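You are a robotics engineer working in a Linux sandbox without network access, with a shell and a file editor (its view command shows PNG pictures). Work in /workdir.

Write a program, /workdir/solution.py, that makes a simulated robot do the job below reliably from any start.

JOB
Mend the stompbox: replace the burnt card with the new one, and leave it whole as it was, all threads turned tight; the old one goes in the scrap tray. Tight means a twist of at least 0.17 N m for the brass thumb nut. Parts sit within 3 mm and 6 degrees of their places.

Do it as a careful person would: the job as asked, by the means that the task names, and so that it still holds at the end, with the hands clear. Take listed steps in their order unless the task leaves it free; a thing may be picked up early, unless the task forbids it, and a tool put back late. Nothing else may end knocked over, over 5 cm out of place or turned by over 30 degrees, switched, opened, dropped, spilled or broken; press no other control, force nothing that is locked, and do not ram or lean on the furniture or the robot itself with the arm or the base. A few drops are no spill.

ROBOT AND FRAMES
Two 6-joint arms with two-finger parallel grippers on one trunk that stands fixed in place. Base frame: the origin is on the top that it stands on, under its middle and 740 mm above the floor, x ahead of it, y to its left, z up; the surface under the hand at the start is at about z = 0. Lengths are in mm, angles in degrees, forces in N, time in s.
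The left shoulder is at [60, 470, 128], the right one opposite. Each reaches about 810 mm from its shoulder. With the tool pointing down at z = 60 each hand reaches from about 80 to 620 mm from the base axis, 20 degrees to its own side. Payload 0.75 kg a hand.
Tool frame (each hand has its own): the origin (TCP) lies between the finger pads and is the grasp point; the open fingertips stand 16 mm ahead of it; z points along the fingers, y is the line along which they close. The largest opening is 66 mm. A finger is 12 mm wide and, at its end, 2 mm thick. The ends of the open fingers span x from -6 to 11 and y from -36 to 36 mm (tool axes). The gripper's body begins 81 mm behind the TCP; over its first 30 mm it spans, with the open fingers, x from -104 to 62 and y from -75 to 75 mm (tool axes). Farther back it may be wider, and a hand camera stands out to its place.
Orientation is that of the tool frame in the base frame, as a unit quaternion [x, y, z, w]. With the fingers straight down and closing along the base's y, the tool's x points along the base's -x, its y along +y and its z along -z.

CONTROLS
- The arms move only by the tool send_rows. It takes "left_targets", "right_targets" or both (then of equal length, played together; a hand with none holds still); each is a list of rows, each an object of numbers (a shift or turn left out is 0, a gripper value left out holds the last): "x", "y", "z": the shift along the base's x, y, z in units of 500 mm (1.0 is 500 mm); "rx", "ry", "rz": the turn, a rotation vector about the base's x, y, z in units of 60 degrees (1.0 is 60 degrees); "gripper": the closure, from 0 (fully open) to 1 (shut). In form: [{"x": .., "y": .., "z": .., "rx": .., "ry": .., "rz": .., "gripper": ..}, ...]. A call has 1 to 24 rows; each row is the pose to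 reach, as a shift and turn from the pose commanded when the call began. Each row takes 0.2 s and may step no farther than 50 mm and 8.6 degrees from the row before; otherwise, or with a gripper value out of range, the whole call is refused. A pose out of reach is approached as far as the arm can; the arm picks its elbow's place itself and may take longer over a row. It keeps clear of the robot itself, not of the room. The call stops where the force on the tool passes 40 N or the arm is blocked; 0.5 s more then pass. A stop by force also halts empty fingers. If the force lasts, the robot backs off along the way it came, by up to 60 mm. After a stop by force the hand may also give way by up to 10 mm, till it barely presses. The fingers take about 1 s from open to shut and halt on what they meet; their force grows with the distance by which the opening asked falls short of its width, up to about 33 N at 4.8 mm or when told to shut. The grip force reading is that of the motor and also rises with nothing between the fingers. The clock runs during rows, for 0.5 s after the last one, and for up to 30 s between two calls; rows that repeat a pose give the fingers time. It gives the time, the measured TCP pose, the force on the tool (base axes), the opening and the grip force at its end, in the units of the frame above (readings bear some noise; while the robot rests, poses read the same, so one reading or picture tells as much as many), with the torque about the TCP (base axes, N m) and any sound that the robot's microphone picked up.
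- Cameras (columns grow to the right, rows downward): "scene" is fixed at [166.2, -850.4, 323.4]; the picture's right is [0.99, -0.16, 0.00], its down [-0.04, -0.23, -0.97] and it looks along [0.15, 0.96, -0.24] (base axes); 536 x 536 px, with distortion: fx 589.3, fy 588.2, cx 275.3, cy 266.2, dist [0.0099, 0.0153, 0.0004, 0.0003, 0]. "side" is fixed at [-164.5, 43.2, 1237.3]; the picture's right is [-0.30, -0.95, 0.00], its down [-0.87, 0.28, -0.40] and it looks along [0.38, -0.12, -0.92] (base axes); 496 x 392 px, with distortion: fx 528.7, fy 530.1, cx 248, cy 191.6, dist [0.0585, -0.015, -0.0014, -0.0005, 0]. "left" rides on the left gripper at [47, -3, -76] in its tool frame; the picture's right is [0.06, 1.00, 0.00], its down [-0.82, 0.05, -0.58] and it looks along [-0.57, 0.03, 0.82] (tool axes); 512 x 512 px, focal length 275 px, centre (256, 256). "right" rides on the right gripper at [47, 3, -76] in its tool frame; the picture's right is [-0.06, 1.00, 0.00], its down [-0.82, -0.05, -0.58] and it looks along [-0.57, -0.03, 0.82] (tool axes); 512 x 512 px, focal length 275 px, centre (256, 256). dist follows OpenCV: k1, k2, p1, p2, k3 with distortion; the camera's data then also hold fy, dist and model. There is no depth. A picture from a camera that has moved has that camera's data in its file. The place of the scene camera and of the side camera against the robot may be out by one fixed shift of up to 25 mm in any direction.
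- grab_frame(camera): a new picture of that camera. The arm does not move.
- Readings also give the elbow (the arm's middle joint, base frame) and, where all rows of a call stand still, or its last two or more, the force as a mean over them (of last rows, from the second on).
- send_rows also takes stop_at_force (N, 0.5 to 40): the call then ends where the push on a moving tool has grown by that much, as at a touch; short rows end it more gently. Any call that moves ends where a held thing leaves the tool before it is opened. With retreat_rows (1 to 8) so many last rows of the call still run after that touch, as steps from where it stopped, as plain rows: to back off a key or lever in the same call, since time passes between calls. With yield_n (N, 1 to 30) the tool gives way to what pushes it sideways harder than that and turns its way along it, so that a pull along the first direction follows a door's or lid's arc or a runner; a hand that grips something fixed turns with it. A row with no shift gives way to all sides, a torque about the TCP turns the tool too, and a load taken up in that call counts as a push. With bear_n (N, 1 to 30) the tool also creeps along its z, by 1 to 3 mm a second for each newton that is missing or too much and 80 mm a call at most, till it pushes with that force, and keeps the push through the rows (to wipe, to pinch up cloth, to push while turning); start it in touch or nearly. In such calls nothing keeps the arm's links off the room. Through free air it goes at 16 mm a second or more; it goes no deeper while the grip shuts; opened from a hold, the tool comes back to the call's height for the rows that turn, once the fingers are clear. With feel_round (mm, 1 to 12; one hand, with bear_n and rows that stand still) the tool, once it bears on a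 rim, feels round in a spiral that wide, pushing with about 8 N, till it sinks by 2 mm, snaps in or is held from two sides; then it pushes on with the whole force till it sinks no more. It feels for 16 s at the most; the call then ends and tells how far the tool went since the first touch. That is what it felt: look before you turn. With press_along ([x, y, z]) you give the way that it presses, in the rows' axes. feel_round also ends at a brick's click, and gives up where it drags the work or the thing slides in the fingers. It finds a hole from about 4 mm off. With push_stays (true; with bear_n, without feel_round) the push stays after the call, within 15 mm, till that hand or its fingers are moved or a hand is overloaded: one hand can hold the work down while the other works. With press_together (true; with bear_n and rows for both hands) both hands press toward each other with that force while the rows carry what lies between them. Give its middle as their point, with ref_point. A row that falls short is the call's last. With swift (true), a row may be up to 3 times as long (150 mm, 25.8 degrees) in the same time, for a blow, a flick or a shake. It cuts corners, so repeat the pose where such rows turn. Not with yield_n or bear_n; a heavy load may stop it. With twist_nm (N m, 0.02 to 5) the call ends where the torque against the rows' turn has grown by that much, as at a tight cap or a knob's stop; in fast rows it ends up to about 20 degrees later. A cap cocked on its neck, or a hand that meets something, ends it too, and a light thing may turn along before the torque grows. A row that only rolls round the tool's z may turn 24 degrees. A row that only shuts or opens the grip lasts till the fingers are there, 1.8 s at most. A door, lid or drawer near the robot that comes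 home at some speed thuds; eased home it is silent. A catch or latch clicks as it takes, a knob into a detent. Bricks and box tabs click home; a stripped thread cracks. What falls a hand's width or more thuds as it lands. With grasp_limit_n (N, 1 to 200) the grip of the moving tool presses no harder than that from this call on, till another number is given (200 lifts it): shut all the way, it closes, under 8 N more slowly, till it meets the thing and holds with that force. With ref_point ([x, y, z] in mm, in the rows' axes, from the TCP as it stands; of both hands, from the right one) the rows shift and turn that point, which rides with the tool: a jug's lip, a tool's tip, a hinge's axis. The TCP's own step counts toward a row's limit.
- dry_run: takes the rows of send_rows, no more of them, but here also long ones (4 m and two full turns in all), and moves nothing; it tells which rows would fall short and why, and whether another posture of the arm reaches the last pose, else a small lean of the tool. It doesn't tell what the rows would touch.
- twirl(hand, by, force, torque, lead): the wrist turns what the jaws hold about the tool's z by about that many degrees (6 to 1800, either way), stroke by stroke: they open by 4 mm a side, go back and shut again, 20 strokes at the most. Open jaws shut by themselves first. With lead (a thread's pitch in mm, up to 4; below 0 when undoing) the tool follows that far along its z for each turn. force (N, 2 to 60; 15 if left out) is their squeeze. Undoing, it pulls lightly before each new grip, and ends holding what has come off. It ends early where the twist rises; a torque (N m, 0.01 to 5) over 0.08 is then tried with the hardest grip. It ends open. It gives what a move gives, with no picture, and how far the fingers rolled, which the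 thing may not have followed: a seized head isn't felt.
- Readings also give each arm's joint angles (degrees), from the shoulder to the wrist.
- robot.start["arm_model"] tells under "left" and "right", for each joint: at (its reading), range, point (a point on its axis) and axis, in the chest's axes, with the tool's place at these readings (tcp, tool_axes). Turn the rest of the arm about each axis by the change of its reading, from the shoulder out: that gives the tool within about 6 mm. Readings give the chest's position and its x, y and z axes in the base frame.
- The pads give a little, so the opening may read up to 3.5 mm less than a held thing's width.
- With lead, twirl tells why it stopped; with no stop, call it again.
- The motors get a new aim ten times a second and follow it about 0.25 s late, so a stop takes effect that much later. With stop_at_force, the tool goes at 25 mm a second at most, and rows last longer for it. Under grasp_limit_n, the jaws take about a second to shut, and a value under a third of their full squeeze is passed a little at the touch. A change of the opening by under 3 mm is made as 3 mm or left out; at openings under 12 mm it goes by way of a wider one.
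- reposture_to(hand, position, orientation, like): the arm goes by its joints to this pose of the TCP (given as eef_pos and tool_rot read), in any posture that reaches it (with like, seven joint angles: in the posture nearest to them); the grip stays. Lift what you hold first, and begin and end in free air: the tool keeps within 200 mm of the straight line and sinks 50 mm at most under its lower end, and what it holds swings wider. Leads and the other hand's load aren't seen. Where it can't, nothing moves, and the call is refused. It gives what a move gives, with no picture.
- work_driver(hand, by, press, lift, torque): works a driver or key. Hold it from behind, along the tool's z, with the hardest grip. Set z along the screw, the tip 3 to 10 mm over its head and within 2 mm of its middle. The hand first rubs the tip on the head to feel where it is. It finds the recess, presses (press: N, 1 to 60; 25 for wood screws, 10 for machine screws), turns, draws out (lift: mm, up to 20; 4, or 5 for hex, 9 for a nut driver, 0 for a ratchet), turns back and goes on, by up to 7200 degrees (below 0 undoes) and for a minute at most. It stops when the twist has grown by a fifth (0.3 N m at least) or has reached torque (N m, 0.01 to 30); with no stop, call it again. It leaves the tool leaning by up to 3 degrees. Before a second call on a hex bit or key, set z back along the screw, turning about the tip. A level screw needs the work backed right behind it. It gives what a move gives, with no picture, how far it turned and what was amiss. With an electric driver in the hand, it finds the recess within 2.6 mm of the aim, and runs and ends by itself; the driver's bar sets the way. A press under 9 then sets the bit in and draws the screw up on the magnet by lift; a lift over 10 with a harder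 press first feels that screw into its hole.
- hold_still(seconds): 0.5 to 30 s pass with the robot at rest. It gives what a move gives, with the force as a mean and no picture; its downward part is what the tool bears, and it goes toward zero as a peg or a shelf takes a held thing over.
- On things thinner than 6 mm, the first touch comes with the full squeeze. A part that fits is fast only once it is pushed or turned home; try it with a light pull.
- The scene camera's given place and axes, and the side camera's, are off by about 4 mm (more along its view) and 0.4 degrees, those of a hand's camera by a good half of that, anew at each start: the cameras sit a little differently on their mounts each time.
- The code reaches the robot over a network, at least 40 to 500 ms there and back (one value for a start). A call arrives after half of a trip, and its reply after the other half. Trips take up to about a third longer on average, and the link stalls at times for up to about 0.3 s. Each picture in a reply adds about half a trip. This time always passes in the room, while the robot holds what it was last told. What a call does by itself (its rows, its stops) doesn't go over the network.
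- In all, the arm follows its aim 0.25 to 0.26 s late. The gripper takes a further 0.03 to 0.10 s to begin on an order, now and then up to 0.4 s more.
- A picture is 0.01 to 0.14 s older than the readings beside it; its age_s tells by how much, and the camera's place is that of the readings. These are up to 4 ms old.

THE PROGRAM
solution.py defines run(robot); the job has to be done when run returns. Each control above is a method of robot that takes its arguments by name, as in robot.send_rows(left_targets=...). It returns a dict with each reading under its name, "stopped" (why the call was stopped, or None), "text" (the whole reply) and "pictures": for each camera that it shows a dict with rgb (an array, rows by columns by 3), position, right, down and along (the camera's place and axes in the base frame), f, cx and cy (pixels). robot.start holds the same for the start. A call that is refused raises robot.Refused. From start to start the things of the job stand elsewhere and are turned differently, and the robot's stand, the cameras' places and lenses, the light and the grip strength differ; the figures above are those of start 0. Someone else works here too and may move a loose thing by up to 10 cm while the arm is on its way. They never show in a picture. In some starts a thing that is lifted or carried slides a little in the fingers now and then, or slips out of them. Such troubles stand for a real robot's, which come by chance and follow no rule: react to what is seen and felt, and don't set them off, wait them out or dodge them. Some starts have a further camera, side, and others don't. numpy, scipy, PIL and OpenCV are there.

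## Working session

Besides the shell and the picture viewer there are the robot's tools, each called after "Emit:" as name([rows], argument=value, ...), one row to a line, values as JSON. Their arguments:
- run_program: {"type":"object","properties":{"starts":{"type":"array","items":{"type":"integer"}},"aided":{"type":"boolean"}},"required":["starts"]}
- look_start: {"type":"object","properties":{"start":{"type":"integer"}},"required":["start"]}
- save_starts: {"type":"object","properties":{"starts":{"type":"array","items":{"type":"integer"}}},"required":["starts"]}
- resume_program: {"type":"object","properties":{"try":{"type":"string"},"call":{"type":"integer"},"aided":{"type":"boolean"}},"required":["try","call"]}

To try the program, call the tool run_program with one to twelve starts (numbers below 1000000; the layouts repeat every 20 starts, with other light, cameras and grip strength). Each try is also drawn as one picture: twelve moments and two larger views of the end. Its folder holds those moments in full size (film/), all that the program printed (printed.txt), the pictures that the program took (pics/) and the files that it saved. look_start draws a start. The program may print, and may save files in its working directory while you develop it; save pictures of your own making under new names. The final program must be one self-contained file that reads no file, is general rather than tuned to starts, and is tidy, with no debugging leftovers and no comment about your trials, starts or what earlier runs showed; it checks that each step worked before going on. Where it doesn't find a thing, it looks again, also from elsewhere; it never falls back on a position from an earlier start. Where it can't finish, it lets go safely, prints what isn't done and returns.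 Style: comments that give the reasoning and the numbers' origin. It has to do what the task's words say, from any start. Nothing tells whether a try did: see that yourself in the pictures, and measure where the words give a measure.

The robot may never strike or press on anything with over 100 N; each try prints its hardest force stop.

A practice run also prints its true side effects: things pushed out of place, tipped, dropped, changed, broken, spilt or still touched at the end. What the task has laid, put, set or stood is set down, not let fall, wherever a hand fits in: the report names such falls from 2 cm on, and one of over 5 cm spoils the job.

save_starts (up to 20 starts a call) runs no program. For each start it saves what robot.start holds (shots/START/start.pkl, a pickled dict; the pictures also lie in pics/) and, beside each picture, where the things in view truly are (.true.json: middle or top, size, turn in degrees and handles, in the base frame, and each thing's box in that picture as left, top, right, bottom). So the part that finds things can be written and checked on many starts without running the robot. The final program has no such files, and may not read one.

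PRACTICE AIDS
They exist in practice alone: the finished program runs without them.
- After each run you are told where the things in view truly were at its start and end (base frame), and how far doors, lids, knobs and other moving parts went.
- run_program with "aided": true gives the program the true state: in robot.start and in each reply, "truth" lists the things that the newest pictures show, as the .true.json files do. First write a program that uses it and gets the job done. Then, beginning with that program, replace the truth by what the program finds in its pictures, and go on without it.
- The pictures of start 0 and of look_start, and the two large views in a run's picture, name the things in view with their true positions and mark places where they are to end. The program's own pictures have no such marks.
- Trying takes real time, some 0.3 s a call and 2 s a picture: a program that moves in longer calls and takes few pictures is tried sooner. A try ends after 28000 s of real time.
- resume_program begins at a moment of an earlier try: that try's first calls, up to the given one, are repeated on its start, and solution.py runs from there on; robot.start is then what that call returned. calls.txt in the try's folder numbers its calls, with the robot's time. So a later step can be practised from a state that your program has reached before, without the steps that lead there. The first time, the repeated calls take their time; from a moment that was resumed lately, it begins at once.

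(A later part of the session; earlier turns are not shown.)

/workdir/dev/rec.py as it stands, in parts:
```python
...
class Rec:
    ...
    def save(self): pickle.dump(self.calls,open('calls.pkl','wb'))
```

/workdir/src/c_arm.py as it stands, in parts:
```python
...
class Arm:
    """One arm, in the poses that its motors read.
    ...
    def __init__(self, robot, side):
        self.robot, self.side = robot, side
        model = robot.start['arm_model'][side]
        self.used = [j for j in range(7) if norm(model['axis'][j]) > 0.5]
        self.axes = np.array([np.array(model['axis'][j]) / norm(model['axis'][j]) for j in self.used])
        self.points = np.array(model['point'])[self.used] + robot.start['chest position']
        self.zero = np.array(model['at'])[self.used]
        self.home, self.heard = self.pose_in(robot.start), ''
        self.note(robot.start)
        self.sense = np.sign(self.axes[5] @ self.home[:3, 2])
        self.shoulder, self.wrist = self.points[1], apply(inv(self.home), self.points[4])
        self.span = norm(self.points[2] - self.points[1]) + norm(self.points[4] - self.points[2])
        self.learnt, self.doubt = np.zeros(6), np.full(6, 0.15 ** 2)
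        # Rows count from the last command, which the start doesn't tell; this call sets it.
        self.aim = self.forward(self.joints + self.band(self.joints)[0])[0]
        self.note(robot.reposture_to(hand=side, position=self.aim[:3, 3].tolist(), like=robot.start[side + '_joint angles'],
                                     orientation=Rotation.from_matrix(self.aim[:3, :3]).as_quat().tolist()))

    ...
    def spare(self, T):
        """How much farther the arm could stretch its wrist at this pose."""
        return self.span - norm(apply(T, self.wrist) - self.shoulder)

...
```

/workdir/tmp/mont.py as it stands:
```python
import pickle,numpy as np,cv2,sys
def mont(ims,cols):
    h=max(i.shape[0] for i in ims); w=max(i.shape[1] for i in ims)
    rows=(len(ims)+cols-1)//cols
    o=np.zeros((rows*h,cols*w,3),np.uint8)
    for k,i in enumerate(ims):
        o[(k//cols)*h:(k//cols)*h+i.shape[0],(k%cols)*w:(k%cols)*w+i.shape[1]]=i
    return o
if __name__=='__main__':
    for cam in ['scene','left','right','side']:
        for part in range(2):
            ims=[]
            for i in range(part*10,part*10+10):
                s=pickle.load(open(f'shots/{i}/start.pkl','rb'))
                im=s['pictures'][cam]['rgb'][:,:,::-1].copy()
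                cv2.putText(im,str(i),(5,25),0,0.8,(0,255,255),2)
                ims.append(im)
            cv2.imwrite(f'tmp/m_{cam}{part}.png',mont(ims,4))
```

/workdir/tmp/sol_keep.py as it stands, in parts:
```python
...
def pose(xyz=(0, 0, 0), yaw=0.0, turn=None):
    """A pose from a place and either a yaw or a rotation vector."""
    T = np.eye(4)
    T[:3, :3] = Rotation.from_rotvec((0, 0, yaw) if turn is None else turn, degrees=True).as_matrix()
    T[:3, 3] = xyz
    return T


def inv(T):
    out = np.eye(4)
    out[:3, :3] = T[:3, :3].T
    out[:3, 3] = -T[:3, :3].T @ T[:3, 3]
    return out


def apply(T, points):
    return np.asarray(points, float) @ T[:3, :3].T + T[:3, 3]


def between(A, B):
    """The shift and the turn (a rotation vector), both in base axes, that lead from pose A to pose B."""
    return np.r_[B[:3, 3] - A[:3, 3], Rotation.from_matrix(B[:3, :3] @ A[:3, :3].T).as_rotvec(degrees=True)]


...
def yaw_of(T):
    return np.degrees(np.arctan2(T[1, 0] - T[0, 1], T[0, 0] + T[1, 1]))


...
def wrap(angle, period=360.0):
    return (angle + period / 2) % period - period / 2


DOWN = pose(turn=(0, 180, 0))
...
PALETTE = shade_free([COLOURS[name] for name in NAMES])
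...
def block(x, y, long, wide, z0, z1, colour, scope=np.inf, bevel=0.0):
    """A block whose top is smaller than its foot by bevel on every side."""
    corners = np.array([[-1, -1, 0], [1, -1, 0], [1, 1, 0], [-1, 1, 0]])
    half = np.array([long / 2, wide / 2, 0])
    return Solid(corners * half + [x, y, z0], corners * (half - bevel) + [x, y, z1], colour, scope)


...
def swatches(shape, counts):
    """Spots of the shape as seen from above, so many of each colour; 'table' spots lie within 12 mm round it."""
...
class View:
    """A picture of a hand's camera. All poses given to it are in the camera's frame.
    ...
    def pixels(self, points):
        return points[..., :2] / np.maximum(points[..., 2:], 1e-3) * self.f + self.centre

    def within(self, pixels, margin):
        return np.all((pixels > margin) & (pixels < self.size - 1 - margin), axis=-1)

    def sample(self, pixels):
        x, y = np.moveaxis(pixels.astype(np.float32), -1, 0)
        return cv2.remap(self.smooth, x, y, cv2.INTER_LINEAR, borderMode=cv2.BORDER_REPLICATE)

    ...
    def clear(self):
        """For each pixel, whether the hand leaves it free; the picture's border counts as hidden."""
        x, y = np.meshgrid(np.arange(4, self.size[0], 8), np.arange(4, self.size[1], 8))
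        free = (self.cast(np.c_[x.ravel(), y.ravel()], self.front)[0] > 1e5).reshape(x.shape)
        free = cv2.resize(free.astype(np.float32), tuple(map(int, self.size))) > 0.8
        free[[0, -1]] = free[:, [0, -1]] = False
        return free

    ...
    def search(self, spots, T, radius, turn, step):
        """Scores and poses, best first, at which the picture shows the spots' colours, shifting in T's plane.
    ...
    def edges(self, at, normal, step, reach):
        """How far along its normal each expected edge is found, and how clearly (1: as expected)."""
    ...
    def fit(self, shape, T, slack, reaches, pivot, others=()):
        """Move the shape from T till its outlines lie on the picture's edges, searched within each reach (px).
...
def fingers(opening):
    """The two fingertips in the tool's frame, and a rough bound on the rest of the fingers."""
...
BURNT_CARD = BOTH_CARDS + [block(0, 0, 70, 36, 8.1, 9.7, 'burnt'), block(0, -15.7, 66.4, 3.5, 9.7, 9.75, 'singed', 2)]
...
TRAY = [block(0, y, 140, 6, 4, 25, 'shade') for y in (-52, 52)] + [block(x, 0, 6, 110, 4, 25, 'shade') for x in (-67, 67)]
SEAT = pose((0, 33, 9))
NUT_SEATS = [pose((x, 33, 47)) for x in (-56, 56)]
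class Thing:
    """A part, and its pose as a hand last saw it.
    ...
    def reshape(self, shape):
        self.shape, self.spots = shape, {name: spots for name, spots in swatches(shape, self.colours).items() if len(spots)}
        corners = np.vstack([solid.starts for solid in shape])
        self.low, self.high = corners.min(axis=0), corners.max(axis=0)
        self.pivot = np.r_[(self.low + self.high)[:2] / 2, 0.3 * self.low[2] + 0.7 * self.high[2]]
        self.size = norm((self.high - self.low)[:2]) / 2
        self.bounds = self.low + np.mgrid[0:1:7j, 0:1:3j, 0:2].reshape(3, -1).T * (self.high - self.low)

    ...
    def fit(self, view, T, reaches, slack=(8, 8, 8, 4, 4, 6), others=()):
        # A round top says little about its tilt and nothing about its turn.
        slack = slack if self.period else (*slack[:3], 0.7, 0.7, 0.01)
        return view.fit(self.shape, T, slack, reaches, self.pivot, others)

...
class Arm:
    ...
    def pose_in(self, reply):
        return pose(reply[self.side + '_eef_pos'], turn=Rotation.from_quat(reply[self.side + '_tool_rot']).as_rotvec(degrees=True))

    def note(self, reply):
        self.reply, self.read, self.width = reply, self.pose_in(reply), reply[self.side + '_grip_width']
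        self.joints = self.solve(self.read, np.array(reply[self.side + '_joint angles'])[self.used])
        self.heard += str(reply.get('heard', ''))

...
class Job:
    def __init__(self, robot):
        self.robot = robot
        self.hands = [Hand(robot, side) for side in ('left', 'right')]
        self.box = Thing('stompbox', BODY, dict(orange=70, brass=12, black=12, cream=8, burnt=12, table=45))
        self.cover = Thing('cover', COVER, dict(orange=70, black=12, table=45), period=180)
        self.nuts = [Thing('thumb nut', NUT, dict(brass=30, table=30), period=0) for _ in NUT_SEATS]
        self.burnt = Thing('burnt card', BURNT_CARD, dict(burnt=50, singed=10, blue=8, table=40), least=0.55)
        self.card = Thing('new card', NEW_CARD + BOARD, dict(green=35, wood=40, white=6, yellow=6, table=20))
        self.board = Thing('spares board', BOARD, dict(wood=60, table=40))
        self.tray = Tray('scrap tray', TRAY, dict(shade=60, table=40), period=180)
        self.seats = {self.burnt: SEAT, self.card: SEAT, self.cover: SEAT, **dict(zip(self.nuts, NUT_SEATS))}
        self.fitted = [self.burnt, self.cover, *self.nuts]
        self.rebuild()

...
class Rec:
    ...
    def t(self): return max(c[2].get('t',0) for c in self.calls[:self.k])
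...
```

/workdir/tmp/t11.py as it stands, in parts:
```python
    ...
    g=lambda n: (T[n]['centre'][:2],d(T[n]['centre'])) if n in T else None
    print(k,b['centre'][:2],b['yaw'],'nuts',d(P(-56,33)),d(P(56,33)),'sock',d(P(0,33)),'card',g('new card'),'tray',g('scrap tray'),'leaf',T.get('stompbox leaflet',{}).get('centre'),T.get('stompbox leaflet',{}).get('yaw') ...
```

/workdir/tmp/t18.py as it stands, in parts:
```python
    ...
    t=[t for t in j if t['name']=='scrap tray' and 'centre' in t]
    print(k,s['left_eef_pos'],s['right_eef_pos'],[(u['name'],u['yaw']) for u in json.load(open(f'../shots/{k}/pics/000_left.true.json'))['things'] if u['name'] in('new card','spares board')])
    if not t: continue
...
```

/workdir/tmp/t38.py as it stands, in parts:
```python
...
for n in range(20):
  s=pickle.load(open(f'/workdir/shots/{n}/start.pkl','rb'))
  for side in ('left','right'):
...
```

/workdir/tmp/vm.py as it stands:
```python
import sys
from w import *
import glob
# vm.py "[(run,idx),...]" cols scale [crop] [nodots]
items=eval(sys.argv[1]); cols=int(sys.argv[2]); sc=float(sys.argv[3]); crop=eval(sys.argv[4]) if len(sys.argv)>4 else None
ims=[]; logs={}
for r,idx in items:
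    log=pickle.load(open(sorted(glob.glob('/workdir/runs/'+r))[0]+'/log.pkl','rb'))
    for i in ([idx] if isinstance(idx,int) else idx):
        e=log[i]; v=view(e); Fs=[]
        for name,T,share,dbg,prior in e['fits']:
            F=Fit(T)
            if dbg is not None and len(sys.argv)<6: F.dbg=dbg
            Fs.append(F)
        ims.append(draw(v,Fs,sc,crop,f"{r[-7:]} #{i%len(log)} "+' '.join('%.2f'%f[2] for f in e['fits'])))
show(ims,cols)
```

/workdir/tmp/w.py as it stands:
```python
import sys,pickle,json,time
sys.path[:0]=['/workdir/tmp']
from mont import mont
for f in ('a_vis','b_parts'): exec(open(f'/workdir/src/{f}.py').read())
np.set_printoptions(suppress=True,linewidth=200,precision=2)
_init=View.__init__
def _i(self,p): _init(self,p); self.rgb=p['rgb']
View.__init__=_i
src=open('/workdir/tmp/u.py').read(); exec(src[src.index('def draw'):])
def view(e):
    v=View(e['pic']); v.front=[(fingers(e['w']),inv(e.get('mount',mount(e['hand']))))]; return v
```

View /workdir/tmp/v.png

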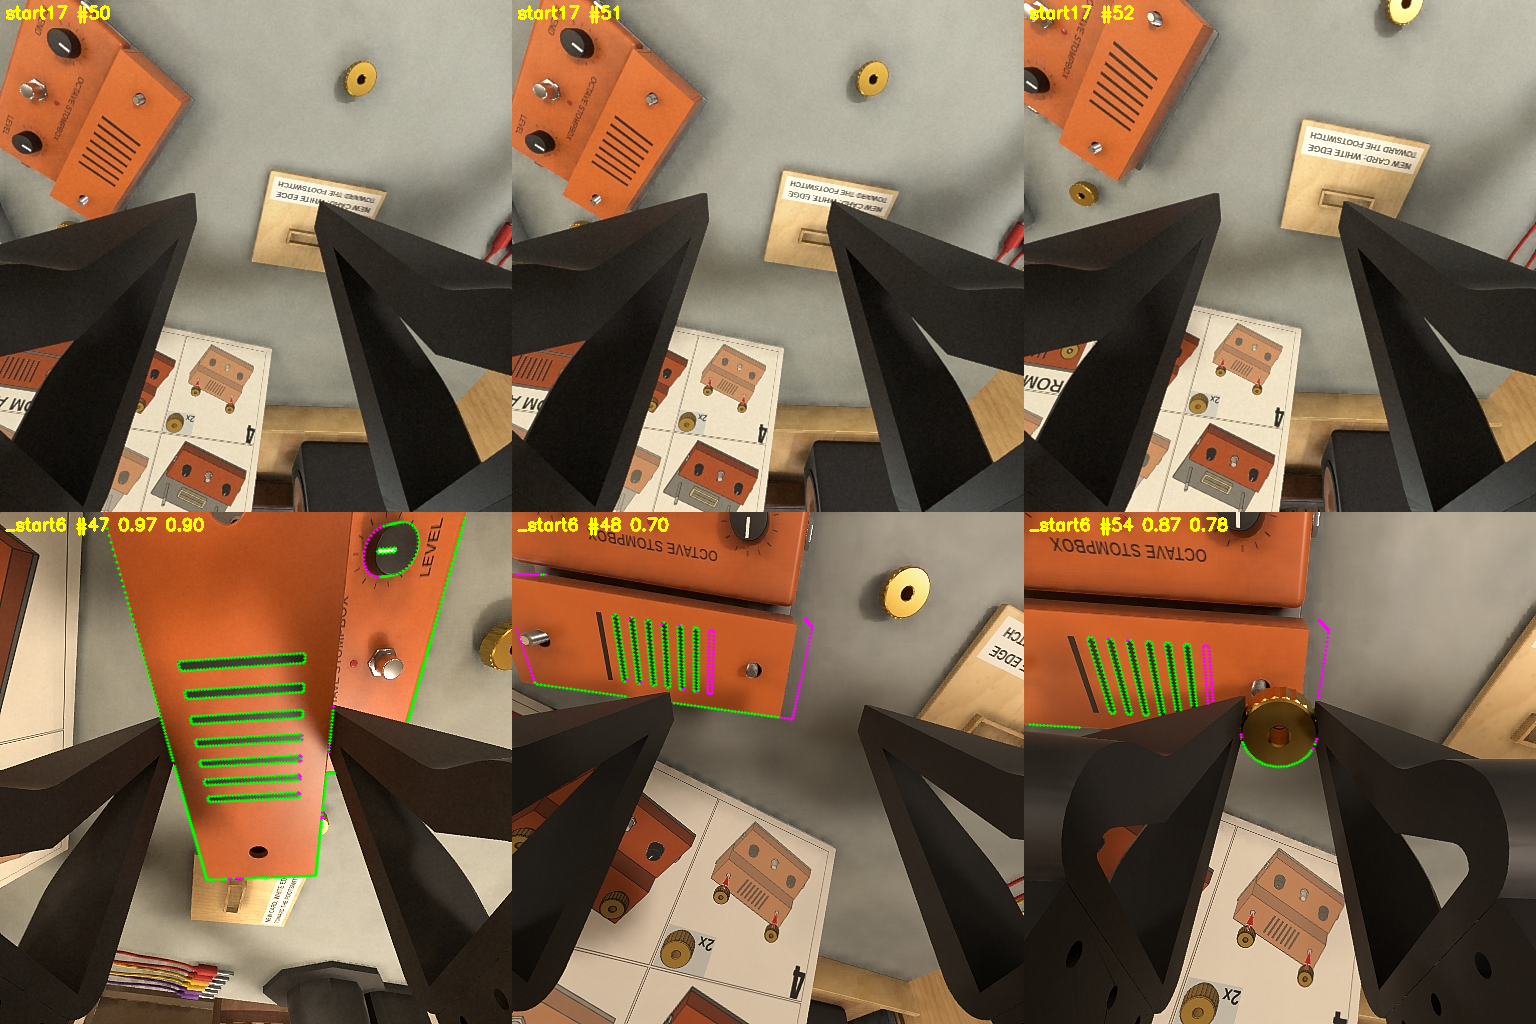

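```bash
cd /workdir/tmp; cat > t39.py <<'E'
from w import *
import glob
exec(open('/workdir/src/c_arm.py').read())
class R:
    def __init__(s,st): s.start=st
    def reposture_to(s,**k): return s.start
for n in range(20):
    s=pickle.load(open(f'/workdir/shots/{n}/start.pkl','rb'))
    tr=[t for f in glob.glob(f'/workdir/shots/{n}/pics/*.true.json')+glob.glob(f'/workdir/shots/pics/*{n}*.true.json')[:0] for t in json.load(open(f))['things']]
    b=[t for t in tr if t['name']=='stompbox'][0]; B=pose((*b['centre'][:2],0),b['yaw'])
    A=[Arm(R(s),side) for side in ('left','right')]
    lf=[t for t in tr if t['name']=='stompbox leaflet'][0]
    print(n,b['centre'][:2],b['yaw'],[[int(a.spare(B@S@pose((0,0,24.5))@DOWN)) for a in A] for S in NUT_SEATS],'card',[int(a.spare(B@SEAT@pose((0,0,29))@DOWN)) for a in A],'leaflet foot %.0f'%(lf['centre'][0]-96),lf['centre'][1],lf['yaw'],s['left_eef_pos'],A[0].shoulder.round())
print(s['arm_model']['left']['range'],s['arm_model']['right']['range'])
E
python t39.py
```

```text
0 [238.0, -70.0] -42.0 [[81, 96], [-14, 127]] card [41, 123] leaflet foot 537 -27.0 -85.0 [349.5, 42.1, 216.1] [ 60. 470. 128.]
1 [396.0, 21.0] -98.0 [[39, -68], [-34, 26]] card [11, -13] leaflet foot 520 0.0 -80.0 [372.6, 188.7, 217.5] [ 60. 470. 128.]
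2 [190.0, -7.0] -94.0 [[128, 44], [29, 147]] card [87, 105] leaflet foot 495 -22.0 -87.0 [317.0, 156.6, 218.4] [ 60. 470. 128.]
3 [282.0, 59.0] -70.0 [[163, -47], [58, 29]] card [120, 0] leaflet foot 437 42.0 -93.0 [302.7, 184.3, 264.4] [ 60. 470. 128.]
4 [163.0, 19.0] -55.0 [[182, 25], [81, 95]] card [141, 70] leaflet foot 466 -13.0 -78.0 [349.3, 229.4, 218.5] [ 60. 470. 128.]
5 [205.0, 20.0] -148.0 [[90, 52], [66, 135]] card [89, 103] leaflet foot 522 18.0 -79.0 [332.9, 116.9, 217.7] [ 60. 470. 128.]
6 [356.0, -21.0] -66.0 [[63, -7], [-43, 47]] card [17, 29] leaflet foot 479 3.0 -92.0 [339.2, 95.8, 217.5] [ 60. 470. 128.]
7 [179.0, 66.0] -59.0 [[219, -23], [115, 52]] card [177, 23] leaflet foot 425 31.0 -94.0 [326.7, 261.4, 272.9] [ 60. 470. 128.]
8 [344.0, 72.0] -139.0 [[66, -63], [56, 39]] card [72, -4] leaflet foot 477 29.0 -91.0 [303.0, 182.9, 274.7] [ 60. 470. 128.]
9 [239.0, 29.0] -125.0 [[107, 11], [52, 116]] card [89, 72] leaflet foot 553 -9.0 -93.0 [328.7, 127.5, 217.3] [ 60. 470. 128.]
10 [217.0, -1.0] -97.0 [[121, 31], [26, 134]] card [82, 91] leaflet foot 477 27.0 -96.0 [331.7, 122.3, 244.5] [ 60. 470. 128.]
11 [340.0, -27.0] -66.0 [[67, 5], [-39, 61]] card [21, 43] leaflet foot 494 -42.0 -84.0 [328.5, 130.4, 250.1] [ 60. 470. 128.]
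12 [391.0, -18.0] -97.0 [[15, -35], [-63, 56]] card [-15, 18] leaflet foot 518 -67.0 -93.0 [334.8, 111.5, 254.7] [ 60. 470. 128.]
13 [359.0, 25.0] -61.0 [[100, -45], [-6, 5]] card [54, -10] leaflet foot 494 -29.0 -96.0 [325.2, 136.9, 217.8] [ 60. 470. 128.]
14 [229.0, 8.0] -158.0 [[60, 63], [56, 138]] card [69, 111] leaflet foot 479 -10.0 -95.0 [327.7, 130.9, 217.8] [ 60. 470. 128.]
15 [312.0, 25.0] -122.0 [[68, -20], [20, 88]] card [54, 41] leaflet foot 467 24.0 -92.0 [315.7, 161.1, 282.7] [ 60. 470. 128.]
16 [186.0, 14.0] -52.0 [[172, 26], [71, 89]] card [131, 67] leaflet foot 477 17.0 -78.0 [294.7, 196.0, 258.0] [ 60. 470. 128.]
17 [184.0, 3.0] -38.0 [[163, 44], [74, 84]] card [129, 74] leaflet foot 465 -31.0 -105.0 [366.9, 199.5, 217.5] [ 60. 470. 128.]
18 [223.0, -3.0] -142.0 [[69, 59], [36, 152]] card [63, 115] leaflet foot 470 28.0 -89.0 [324.9, 137.3, 217.2] [ 60. 470. 128.]
19 [270.0, -26.0] -105.0 [[68, 35], [-13, 139]] card [35, 95] leaflet foot 469 -8.0 -89.0 [341.0, 90.6, 216.9] [ 60. 470. 128.]
[[-175.0, 175.0], [-104.0, 70.0], [0.0, 0.0], [2.0, 178.0], [-175.0, 175.0], [-105.0, 126.0], [-175.0, 175.0]] [[-175.0, 175.0], [-104.0, 70.0], [0.0, 0.0], [2.0, 178.0], [-175.0, 175.0], [-105.0, 126.0], [-175.0, 175.0]]
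```

```bash
cd /workdir; grep -h "saw scrap tray\|NOT FOUND scrap\|tray score" runs/032_start13/log.txt | cut -c1-100; grep "tray score" runs/03[012]_*/log.txt | awk '{print $1, $4}' | sed 's/runs.//; s/.log.txt:[0-9]*//' | awk '{a[$1]=a[$1]" "$2} END{for(k in a) print k,a[k]}' | sort; cd tmp; python vm.py "[('032_start13',[2,27,28,29]),('032_start0',[2]),('032_start6',[2]),('032_start17',[2]),('032_start14',[2])]" 4 0.8
```

```text
9 tray score 0.14
9   #2 r saw scrap tray 0.00 0 at [ 285. -233.   -0.] 95.0 moved [   5. -113.    0.   95.] lean [0. 
192 tray score 0.19
192   #27 r saw scrap tray 0.00 0 at [ 311.52 -247.74   -0.  ] 96.4 moved [-17.   -25.14   0.     1.
194 tray score 0.13
194   #28 NOT FOUND scrap tray 45 None
196 tray score 0.20
196   #29 r saw scrap tray 0.00 0 at [ 316.16 -244.2    -0.  ] 97.7 moved [ 3.   -5.    0.    1.25] 
198 tray score 0.13
198   #30 NOT FOUND scrap tray 45 None
200 tray score 0.24
200   #31 r saw scrap tray 0.00 0 at [ 315.89 -242.22   -0.  ] 97.7 moved [2. 0. 0. 0.] lean [-4.31 
235 tray score 0.16
235   #37 r saw scrap tray 0.00 0 at [ 321.22 -281.86   -0.  ] 93.8 moved [-40.     0.     0.    -3.
237 tray score 0.15
237   #38 r saw scrap tray 0.00 0 at [ 318.28 -236.96   -0.  ] 101.6 moved [45.   -0.    0.    7.83]
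239 tray score 0.17
239   #39 r saw scrap tray 0.00 0 at [ 311.37 -228.16   -0.  ] 97.7 moved [10.    5.   -0.   -3.91] 
030_start0  0.21 0.20
030_start1  0.19
030_start10  0.15
030_start11  0.21
030_start12  0.14
030_start3  0.18 0.20
030_start4  0.16 0.16 0.27 0.23
030_start5  0.16 0.23 0.21
030_start6  0.18 0.21 0.18 0.22
030_start7  0.20 0.18 0.21
030_start8  0.15
031_start10  0.16 0.25
031_start3  0.17 0.20
032_start0  0.21 0.19
032_start12  0.13 0.14 0.19
032_start13  0.14 0.19 0.13 0.20 0.13 0.24 0.16 0.15 0.17
032_start14  0.21 0.14
032_start15  0.23
032_start17  0.22 0.21
032_start2  0.14 0.20
032_start4  0.19 0.19
032_start5  0.14 0.21
032_start6  0.18 0.18 0.22
```

View /workdir/tmp/v.png

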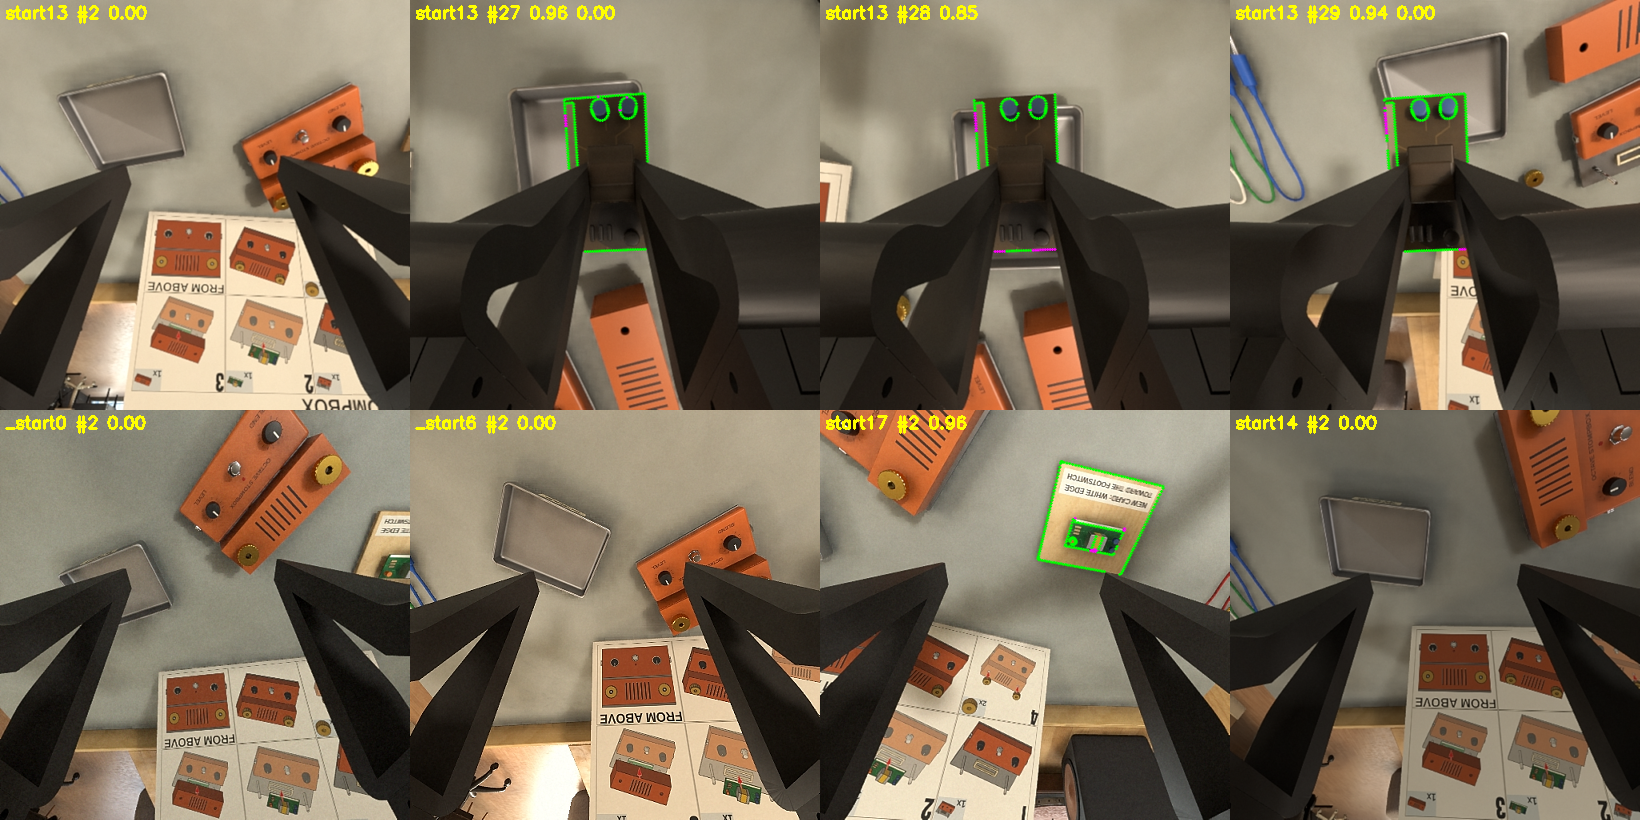

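```bash
cd /workdir/tmp; cat > t40.py <<'E'
from w import *
import glob
D=[]
for d in sorted(glob.glob('/workdir/runs/03[012]_*')):
    L=pickle.load(open(d+'/log.pkl','rb')); C=pickle.load(open(d+'/calls.pkl','rb'))
    tr=[t for t in C[0][2]['truth'] if t['name']=='scrap tray' and 'centre' in t]
    if not tr: continue
    T=pose((*tr[0]['centre'][:2],0),tr[0]['yaw'])
    for i,e in enumerate(L):
        if 'tool' not in e: continue
        tl=e['tool']; names=[f[0] for f in e['fits']]
        if tl[2,3]>100 and (('scrap tray' in names) or (e['hand']=='right' and norm(tl[:2,3]-T[:2,3])<70) or (tl[2,3]>200)):
            held=[f[1] for f in e['fits'] if f[0]=='burnt card' and e['w']<20]
            D.append(dict(run=d[-11:],i=i,e=e,T=T,held=held))
pickle.dump(D,open('tray.pkl','wb')); print(len(D))
E
python t40.py; cat > t41.py <<'E'
from w import *
D=pickle.load(open('tray.pkl','rb'))
def rimlike(v):
    g=v.logs[...,2]
    slope=np.hypot(cv2.Sobel(g,-1,1,0),cv2.Sobel(g,-1,0,1))/8
    vivid=cv2.dilate(norm((v.logs-PALETTE[0])[...,:2],axis=2),np.ones((9,9),np.uint8))
    return cv2.dilate(np.clip(slope/0.012-0.5,0,1),np.ones((3,3),np.uint8))*(vivid<0.25)
TR=[block(0,y,140,3,23,25,'shade') for y in (-53.5,53.5)]+[block(x,0,3,110,23,25,'shade') for x in (-68.5,68.5)]
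new=Thing('t',TR,dict(shade=60,table=60),period=180); old=Thing('t',TRAY,dict(shade=60,table=40),period=180)
ims=[];R=[]
for d in D:
    e=d['e']; out=[]
    cam=e['tool']@e['mount']; Tt=inv(cam)@d['T']
    for th in (old,new):
        v=view(e); v.front+=[(BURNT_CARD,h) for h in d['held']]
        if th is new: v.likes['shade']=rimlike(v)
        P=inv(cam)@pose((e['tool'][0,3]+20,e['tool'][1,3],0))
        res=[]
        for _,place in v.search(th.spots,P,230,90,5):
            for sc,near in v.search(th.spots,place,8,5,2)[:1]:
                m=between(d['T'],cam@near); res.append((sc,norm(m[:2]),abs(wrap(yaw_of(cam@near)-yaw_of(d['T']),180)),near))
        ok=[r for r in res if r[1]<38 and r[2]<12]; bad=[r for r in res if not(r[1]<38 and r[2]<12)]
        out+=[max([r[0] for r in ok],default=0),max([r[0] for r in bad],default=0)]
    px=v.pixels(apply(Tt,new.spots['shade'])); fr=v.clear(); vis=np.mean([v.within(p,1) and fr[int(p[1]),int(p[0])] for p in px])
    R.append([vis,len(d['held'])]+out)
R=np.array(R); np.save('tray_r.npy',R)
for held in (0,1):
  for lo,hi in((0,.05),(.05,.4),(.4,.7),(.7,1.01)):
    k=(R[:,0]>=lo)&(R[:,0]<hi)&(R[:,1]==held)
    if k.any(): print(held,lo,k.sum(),'old true',np.percentile(R[k,2],[0,10,50]),'false',np.percentile(R[k,3],[50,90,100]),'new true',np.percentile(R[k,4],[0,10,50]),'false',np.percentile(R[k,5],[50,90,100]))
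E
time python t41.py
```

```text
149
Still running in the background as job /tmp/bash_jobs.1000/29f64a083734 (pid 6527).
```

```bash
cat /tmp/bash_jobs.1000/29f64a083734/std*
```

```text
real	13m38.874s
user	12m56.931s
sys	0m35.145s
149
0 0 43 old true [0. 0. 0.] false [0.08 0.16 0.17] new true [0. 0. 0.] false [0.15 0.2  0.23]
0 0.05 32 old true [0. 0. 0.] false [0.1  0.18 0.22] new true [0. 0. 0.] false [0.15 0.22 0.25]
0 0.4 12 old true [0.   0.   0.23] false [0.15 0.21 0.23] new true [0. 0. 0.] false [0.21 0.24 0.27]
0 0.7 30 old true [0.11 0.13 0.17] false [0.06 0.13 0.15] new true [0.   0.   0.12] false [0.14 0.21 0.26]
1 0.05 13 old true [0.12 0.15 0.19] false [0.15 0.16 0.18] new true [0.   0.   0.17] false [0.18 0.23 0.24]
1 0.4 18 old true [0.   0.16 0.19] false [0.13 0.17 0.18] new true [0.   0.   0.23] false [0.18 0.22 0.24]
1 0.7 1 old true [0.24 0.24 0.24] false [0.17 0.17 0.17] new true [0. 0. 0.] false [0.26 0.26 0.26]
```

```bash
cd /workdir/tmp; cat > t41.py <<'E'
from w import *
D=pickle.load(open('tray.pkl','rb'))
def scores(view,T,radius):
    half=int(radius+90)//2
    y,x=2.0*np.mgrid[-half:half+1,-half:half+1]
    def plan(picture): return cv2.remap(picture.astype(np.float32),*np.moveaxis(view.pixels(apply(T,np.dstack([x,y,0*x+25]))).astype(np.float32),-1,0),cv2.INTER_LINEAR)
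    logs=plan(view.logs); free=cv2.erode(np.float32(plan(view.clear())>0.9),np.ones((7,7)))
    slope=np.dstack([cv2.Sobel(logs[...,2],-1,*d)/8 for d in((1,0),(0,1))])
    vivid=cv2.dilate(np.float32(norm((logs-PALETTE[0])[...,:2],axis=2)>VIV),np.ones((3,3)))
    busy=np.maximum(vivid,np.clip(norm(slope,axis=2)/SL-0.5,0,1))
    def mean(picture,spots,least):
        k=np.zeros((91,91),np.float32); k[tuple(np.rint(45+spots[:,1::-1]/2).astype(int).T)]=1; k/=k.sum()
        return cv2.filter2D(np.float32(picture*free),-1,k,borderType=cv2.BORDER_CONSTANT)/np.maximum(cv2.filter2D(free,-1,k,borderType=cv2.BORDER_CONSTANT),least)
    out=[]
    for yaw in range(0,180,3):
        R=pose(yaw=yaw); ax=np.abs(slope@R[:2,:2])
        ed=[cv2.dilate(np.clip((ax[...,k]-2*ax[...,1-k])/SL-0.5,0,1),np.ones((3,3)))*(1-vivid) for k in(0,1)]
        s=[mean(ed[0],apply(R,np.mgrid[a:a+1,-45:46:2,0:1].reshape(3,-1).T),0.5) for a in(-69,69)]+[mean(ed[1],apply(R,np.mgrid[-60:61:2,a:a+1,0:1].reshape(3,-1).T),0.5) for a in(-54,54)]
        out.append(np.mean(s,axis=0)-mean(busy,apply(R,np.mgrid[-44:45:2,-30:31:2,0:1].reshape(3,-1).T),0.3))
    out=np.array(out); out[:,np.hypot(x,y)>radius]=-1
    return out,x,y
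VIV,SL=float(sys.argv[1]),float(sys.argv[2])
R=[];ims=[]
for d in D:
    e=d['e']
    if d['held']: continue
    cam=e['tool']@e['mount']; Tt=inv(cam)@d['T']; v=view(e); c=e['tool'][:2,3]+[20,0]
    t=time.time(); S,x,y=scores(v,inv(cam)@pose((*c,0)),230); t=time.time()-t
    best=S.max(0); near=np.hypot(x+c[0]-d['T'][0,3],y+c[1]-d['T'][1,3])<40
    far=np.hypot(x+c[0]-d['T'][0,3],y+c[1]-d['T'][1,3])>170
    px=v.pixels(apply(Tt,swatches(TRAY,dict(shade=60))['shade'])); fr=v.clear(); vis=np.mean([v.within(p,1) and fr[int(p[1]),int(p[0])] for p in px])
    R.append([vis,best[near].max(initial=-1),best[~near].max(),best[far].max(),t])
R=np.array(R); np.save('tray_r.npy',R); print(R[:,4].mean())
for lo,hi in((0,.05),(.05,.4),(.4,.7),(.7,1.01)):
    k=(R[:,0]>=lo)&(R[:,0]<hi)
    if k.any(): print(lo,k.sum(),'true',np.percentile(R[k,1],[0,10,50]),'false',np.percentile(R[k,2],[50,90,100]),'far',np.percentile(R[k,3],[50,90,100]))
E
export OMP_NUM_THREADS=1; (python t41.py 0.25 0.015 > a.txt &  python t41.py 0.25 0.025 > b.txt; wait); cat a.txt b.txt
```

```text
2.715669625844711
0 45 true [-1. -1. -1.] false [0.35 0.43 0.45] far [0.35 0.43 0.45]
0.05 31 true [-1. -1. -1.] false [0.38 0.44 0.5 ] far [0.36 0.41 0.5 ]
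0.4 11 true [-1.   -1.    0.35] false [0.33 0.35 0.49] far [0.32 0.35 0.35]
0.7 30 true [0.71 0.81 0.92] false [0.48 0.52 0.79] far [0.3  0.39 0.44]
2.7006487275800133
0 45 true [-1. -1. -1.] false [0.31 0.4  0.45] far [0.31 0.4  0.45]
0.05 31 true [-1. -1. -1.] false [0.35 0.44 0.57] far [0.34 0.44 0.57]
0.4 11 true [-1.   -1.    0.34] false [0.32 0.36 0.38] far [0.32 0.36 0.36]
0.7 30 true [0.67 0.8  0.92] false [0.46 0.5  0.77] far [0.26 0.33 0.37]
```

```bash
cd /workdir/tmp; cat > t38.py <<'E'
from w import *
import itertools
M=[]
for n in range(20):
  s=pickle.load(open(f'/workdir/shots/{n}/start.pkl','rb'))
  for side in ('left','right'):
    view=View(s['pictures'][side]); home=pose(s[side+'_eef_pos'],turn=Rotation.from_quat(s[side+'_tool_rot']).as_rotvec(degrees=True))
    given=inv(home)@view.read; sh=fingers(s[side+'_grip_width'])
    fs=[view.fit(sh, inv(pose(d)@given), (3, 3, 3, 0.3, 0.3, 0.3), (10, 6, 4, 2), given[:3, 3]) for d in itertools.product((-3,0,3),(-3,0,3),(-5,0,5))]
    def st(f):
        pts,nm,found,trust,miss,good=f.dbg
        _,clear=view.edges(view.pixels(apply(f.T,pts)),nm,np.tile(PALETTE[0]-PALETTE[2],(len(pts),1)),2)
        return np.mean(good*np.minimum(clear,1))
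    f=max(fs,key=lambda f:f.share); o=[g for g in fs if norm(between(inv(g.T),inv(f.T))[:3])>2]
    M.append((n,f.share,max([g.share for g in o],default=0),st(f),max([st(g) for g in o],default=0)))
M=np.array(M); print(M[np.argsort(M[:,1]-M[:,2])[:8]]); print(M[np.argsort(M[:,3]-M[:,4])[:4]])
E
python t38.py
```

```text
[[ 6.    0.77  0.76  0.65  0.65]
 [12.    0.69  0.66  0.62  0.53]
 [16.    0.9   0.86  0.76  0.66]
 [15.    0.88  0.84  0.69  0.61]
 [ 1.    0.71  0.66  0.58  0.57]
 [ 8.    0.76  0.7   0.68  0.55]
 [10.    0.89  0.83  0.77  0.63]
 [ 8.    0.77  0.7   0.64  0.59]]
[[ 6.    0.77  0.76  0.65  0.65]
 [ 1.    0.71  0.66  0.58  0.57]
 [ 8.    0.77  0.7   0.64  0.59]
 [15.    0.88  0.84  0.69  0.61]]
```

```bash
cd /workdir/tmp; python - <<'E'
s=open('t38.py').read()
a=s.index('        _,clear='); b=s.index('    f=max')
s=s[:a]+'''        at=view.pixels(apply(f.T,pts))[None]
        return np.mean(np.clip((view.sample(at+1.5*nm)-view.sample(at-1.5*nm)).mean(-1)-15,0,40))/40
'''+s[b:]
s=s.replace('f=max(fs,key=lambda f:f.share)','fs=[g for g in fs if hasattr(g,"dbg")]; f=max(fs,key=st)')
open('t38.py','w').write(s)
E
python t38.py
```

```text
[[ 3.    0.7   0.71  0.79  0.56]
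 [ 6.    0.76  0.76  0.86  0.71]
 [12.    0.69  0.66  0.78  0.64]
 [16.    0.9   0.86  0.9   0.68]
 [ 1.    0.7   0.66  0.73  0.49]
 [15.    0.88  0.84  0.8   0.56]
 [ 8.    0.76  0.7   0.83  0.5 ]
 [10.    0.89  0.83  0.89  0.69]]
[[12.    0.69  0.66  0.78  0.64]
 [18.    0.87  0.79  0.84  0.69]
 [ 6.    0.76  0.76  0.86  0.71]
 [14.    0.91  0.73  0.84  0.67]]
```

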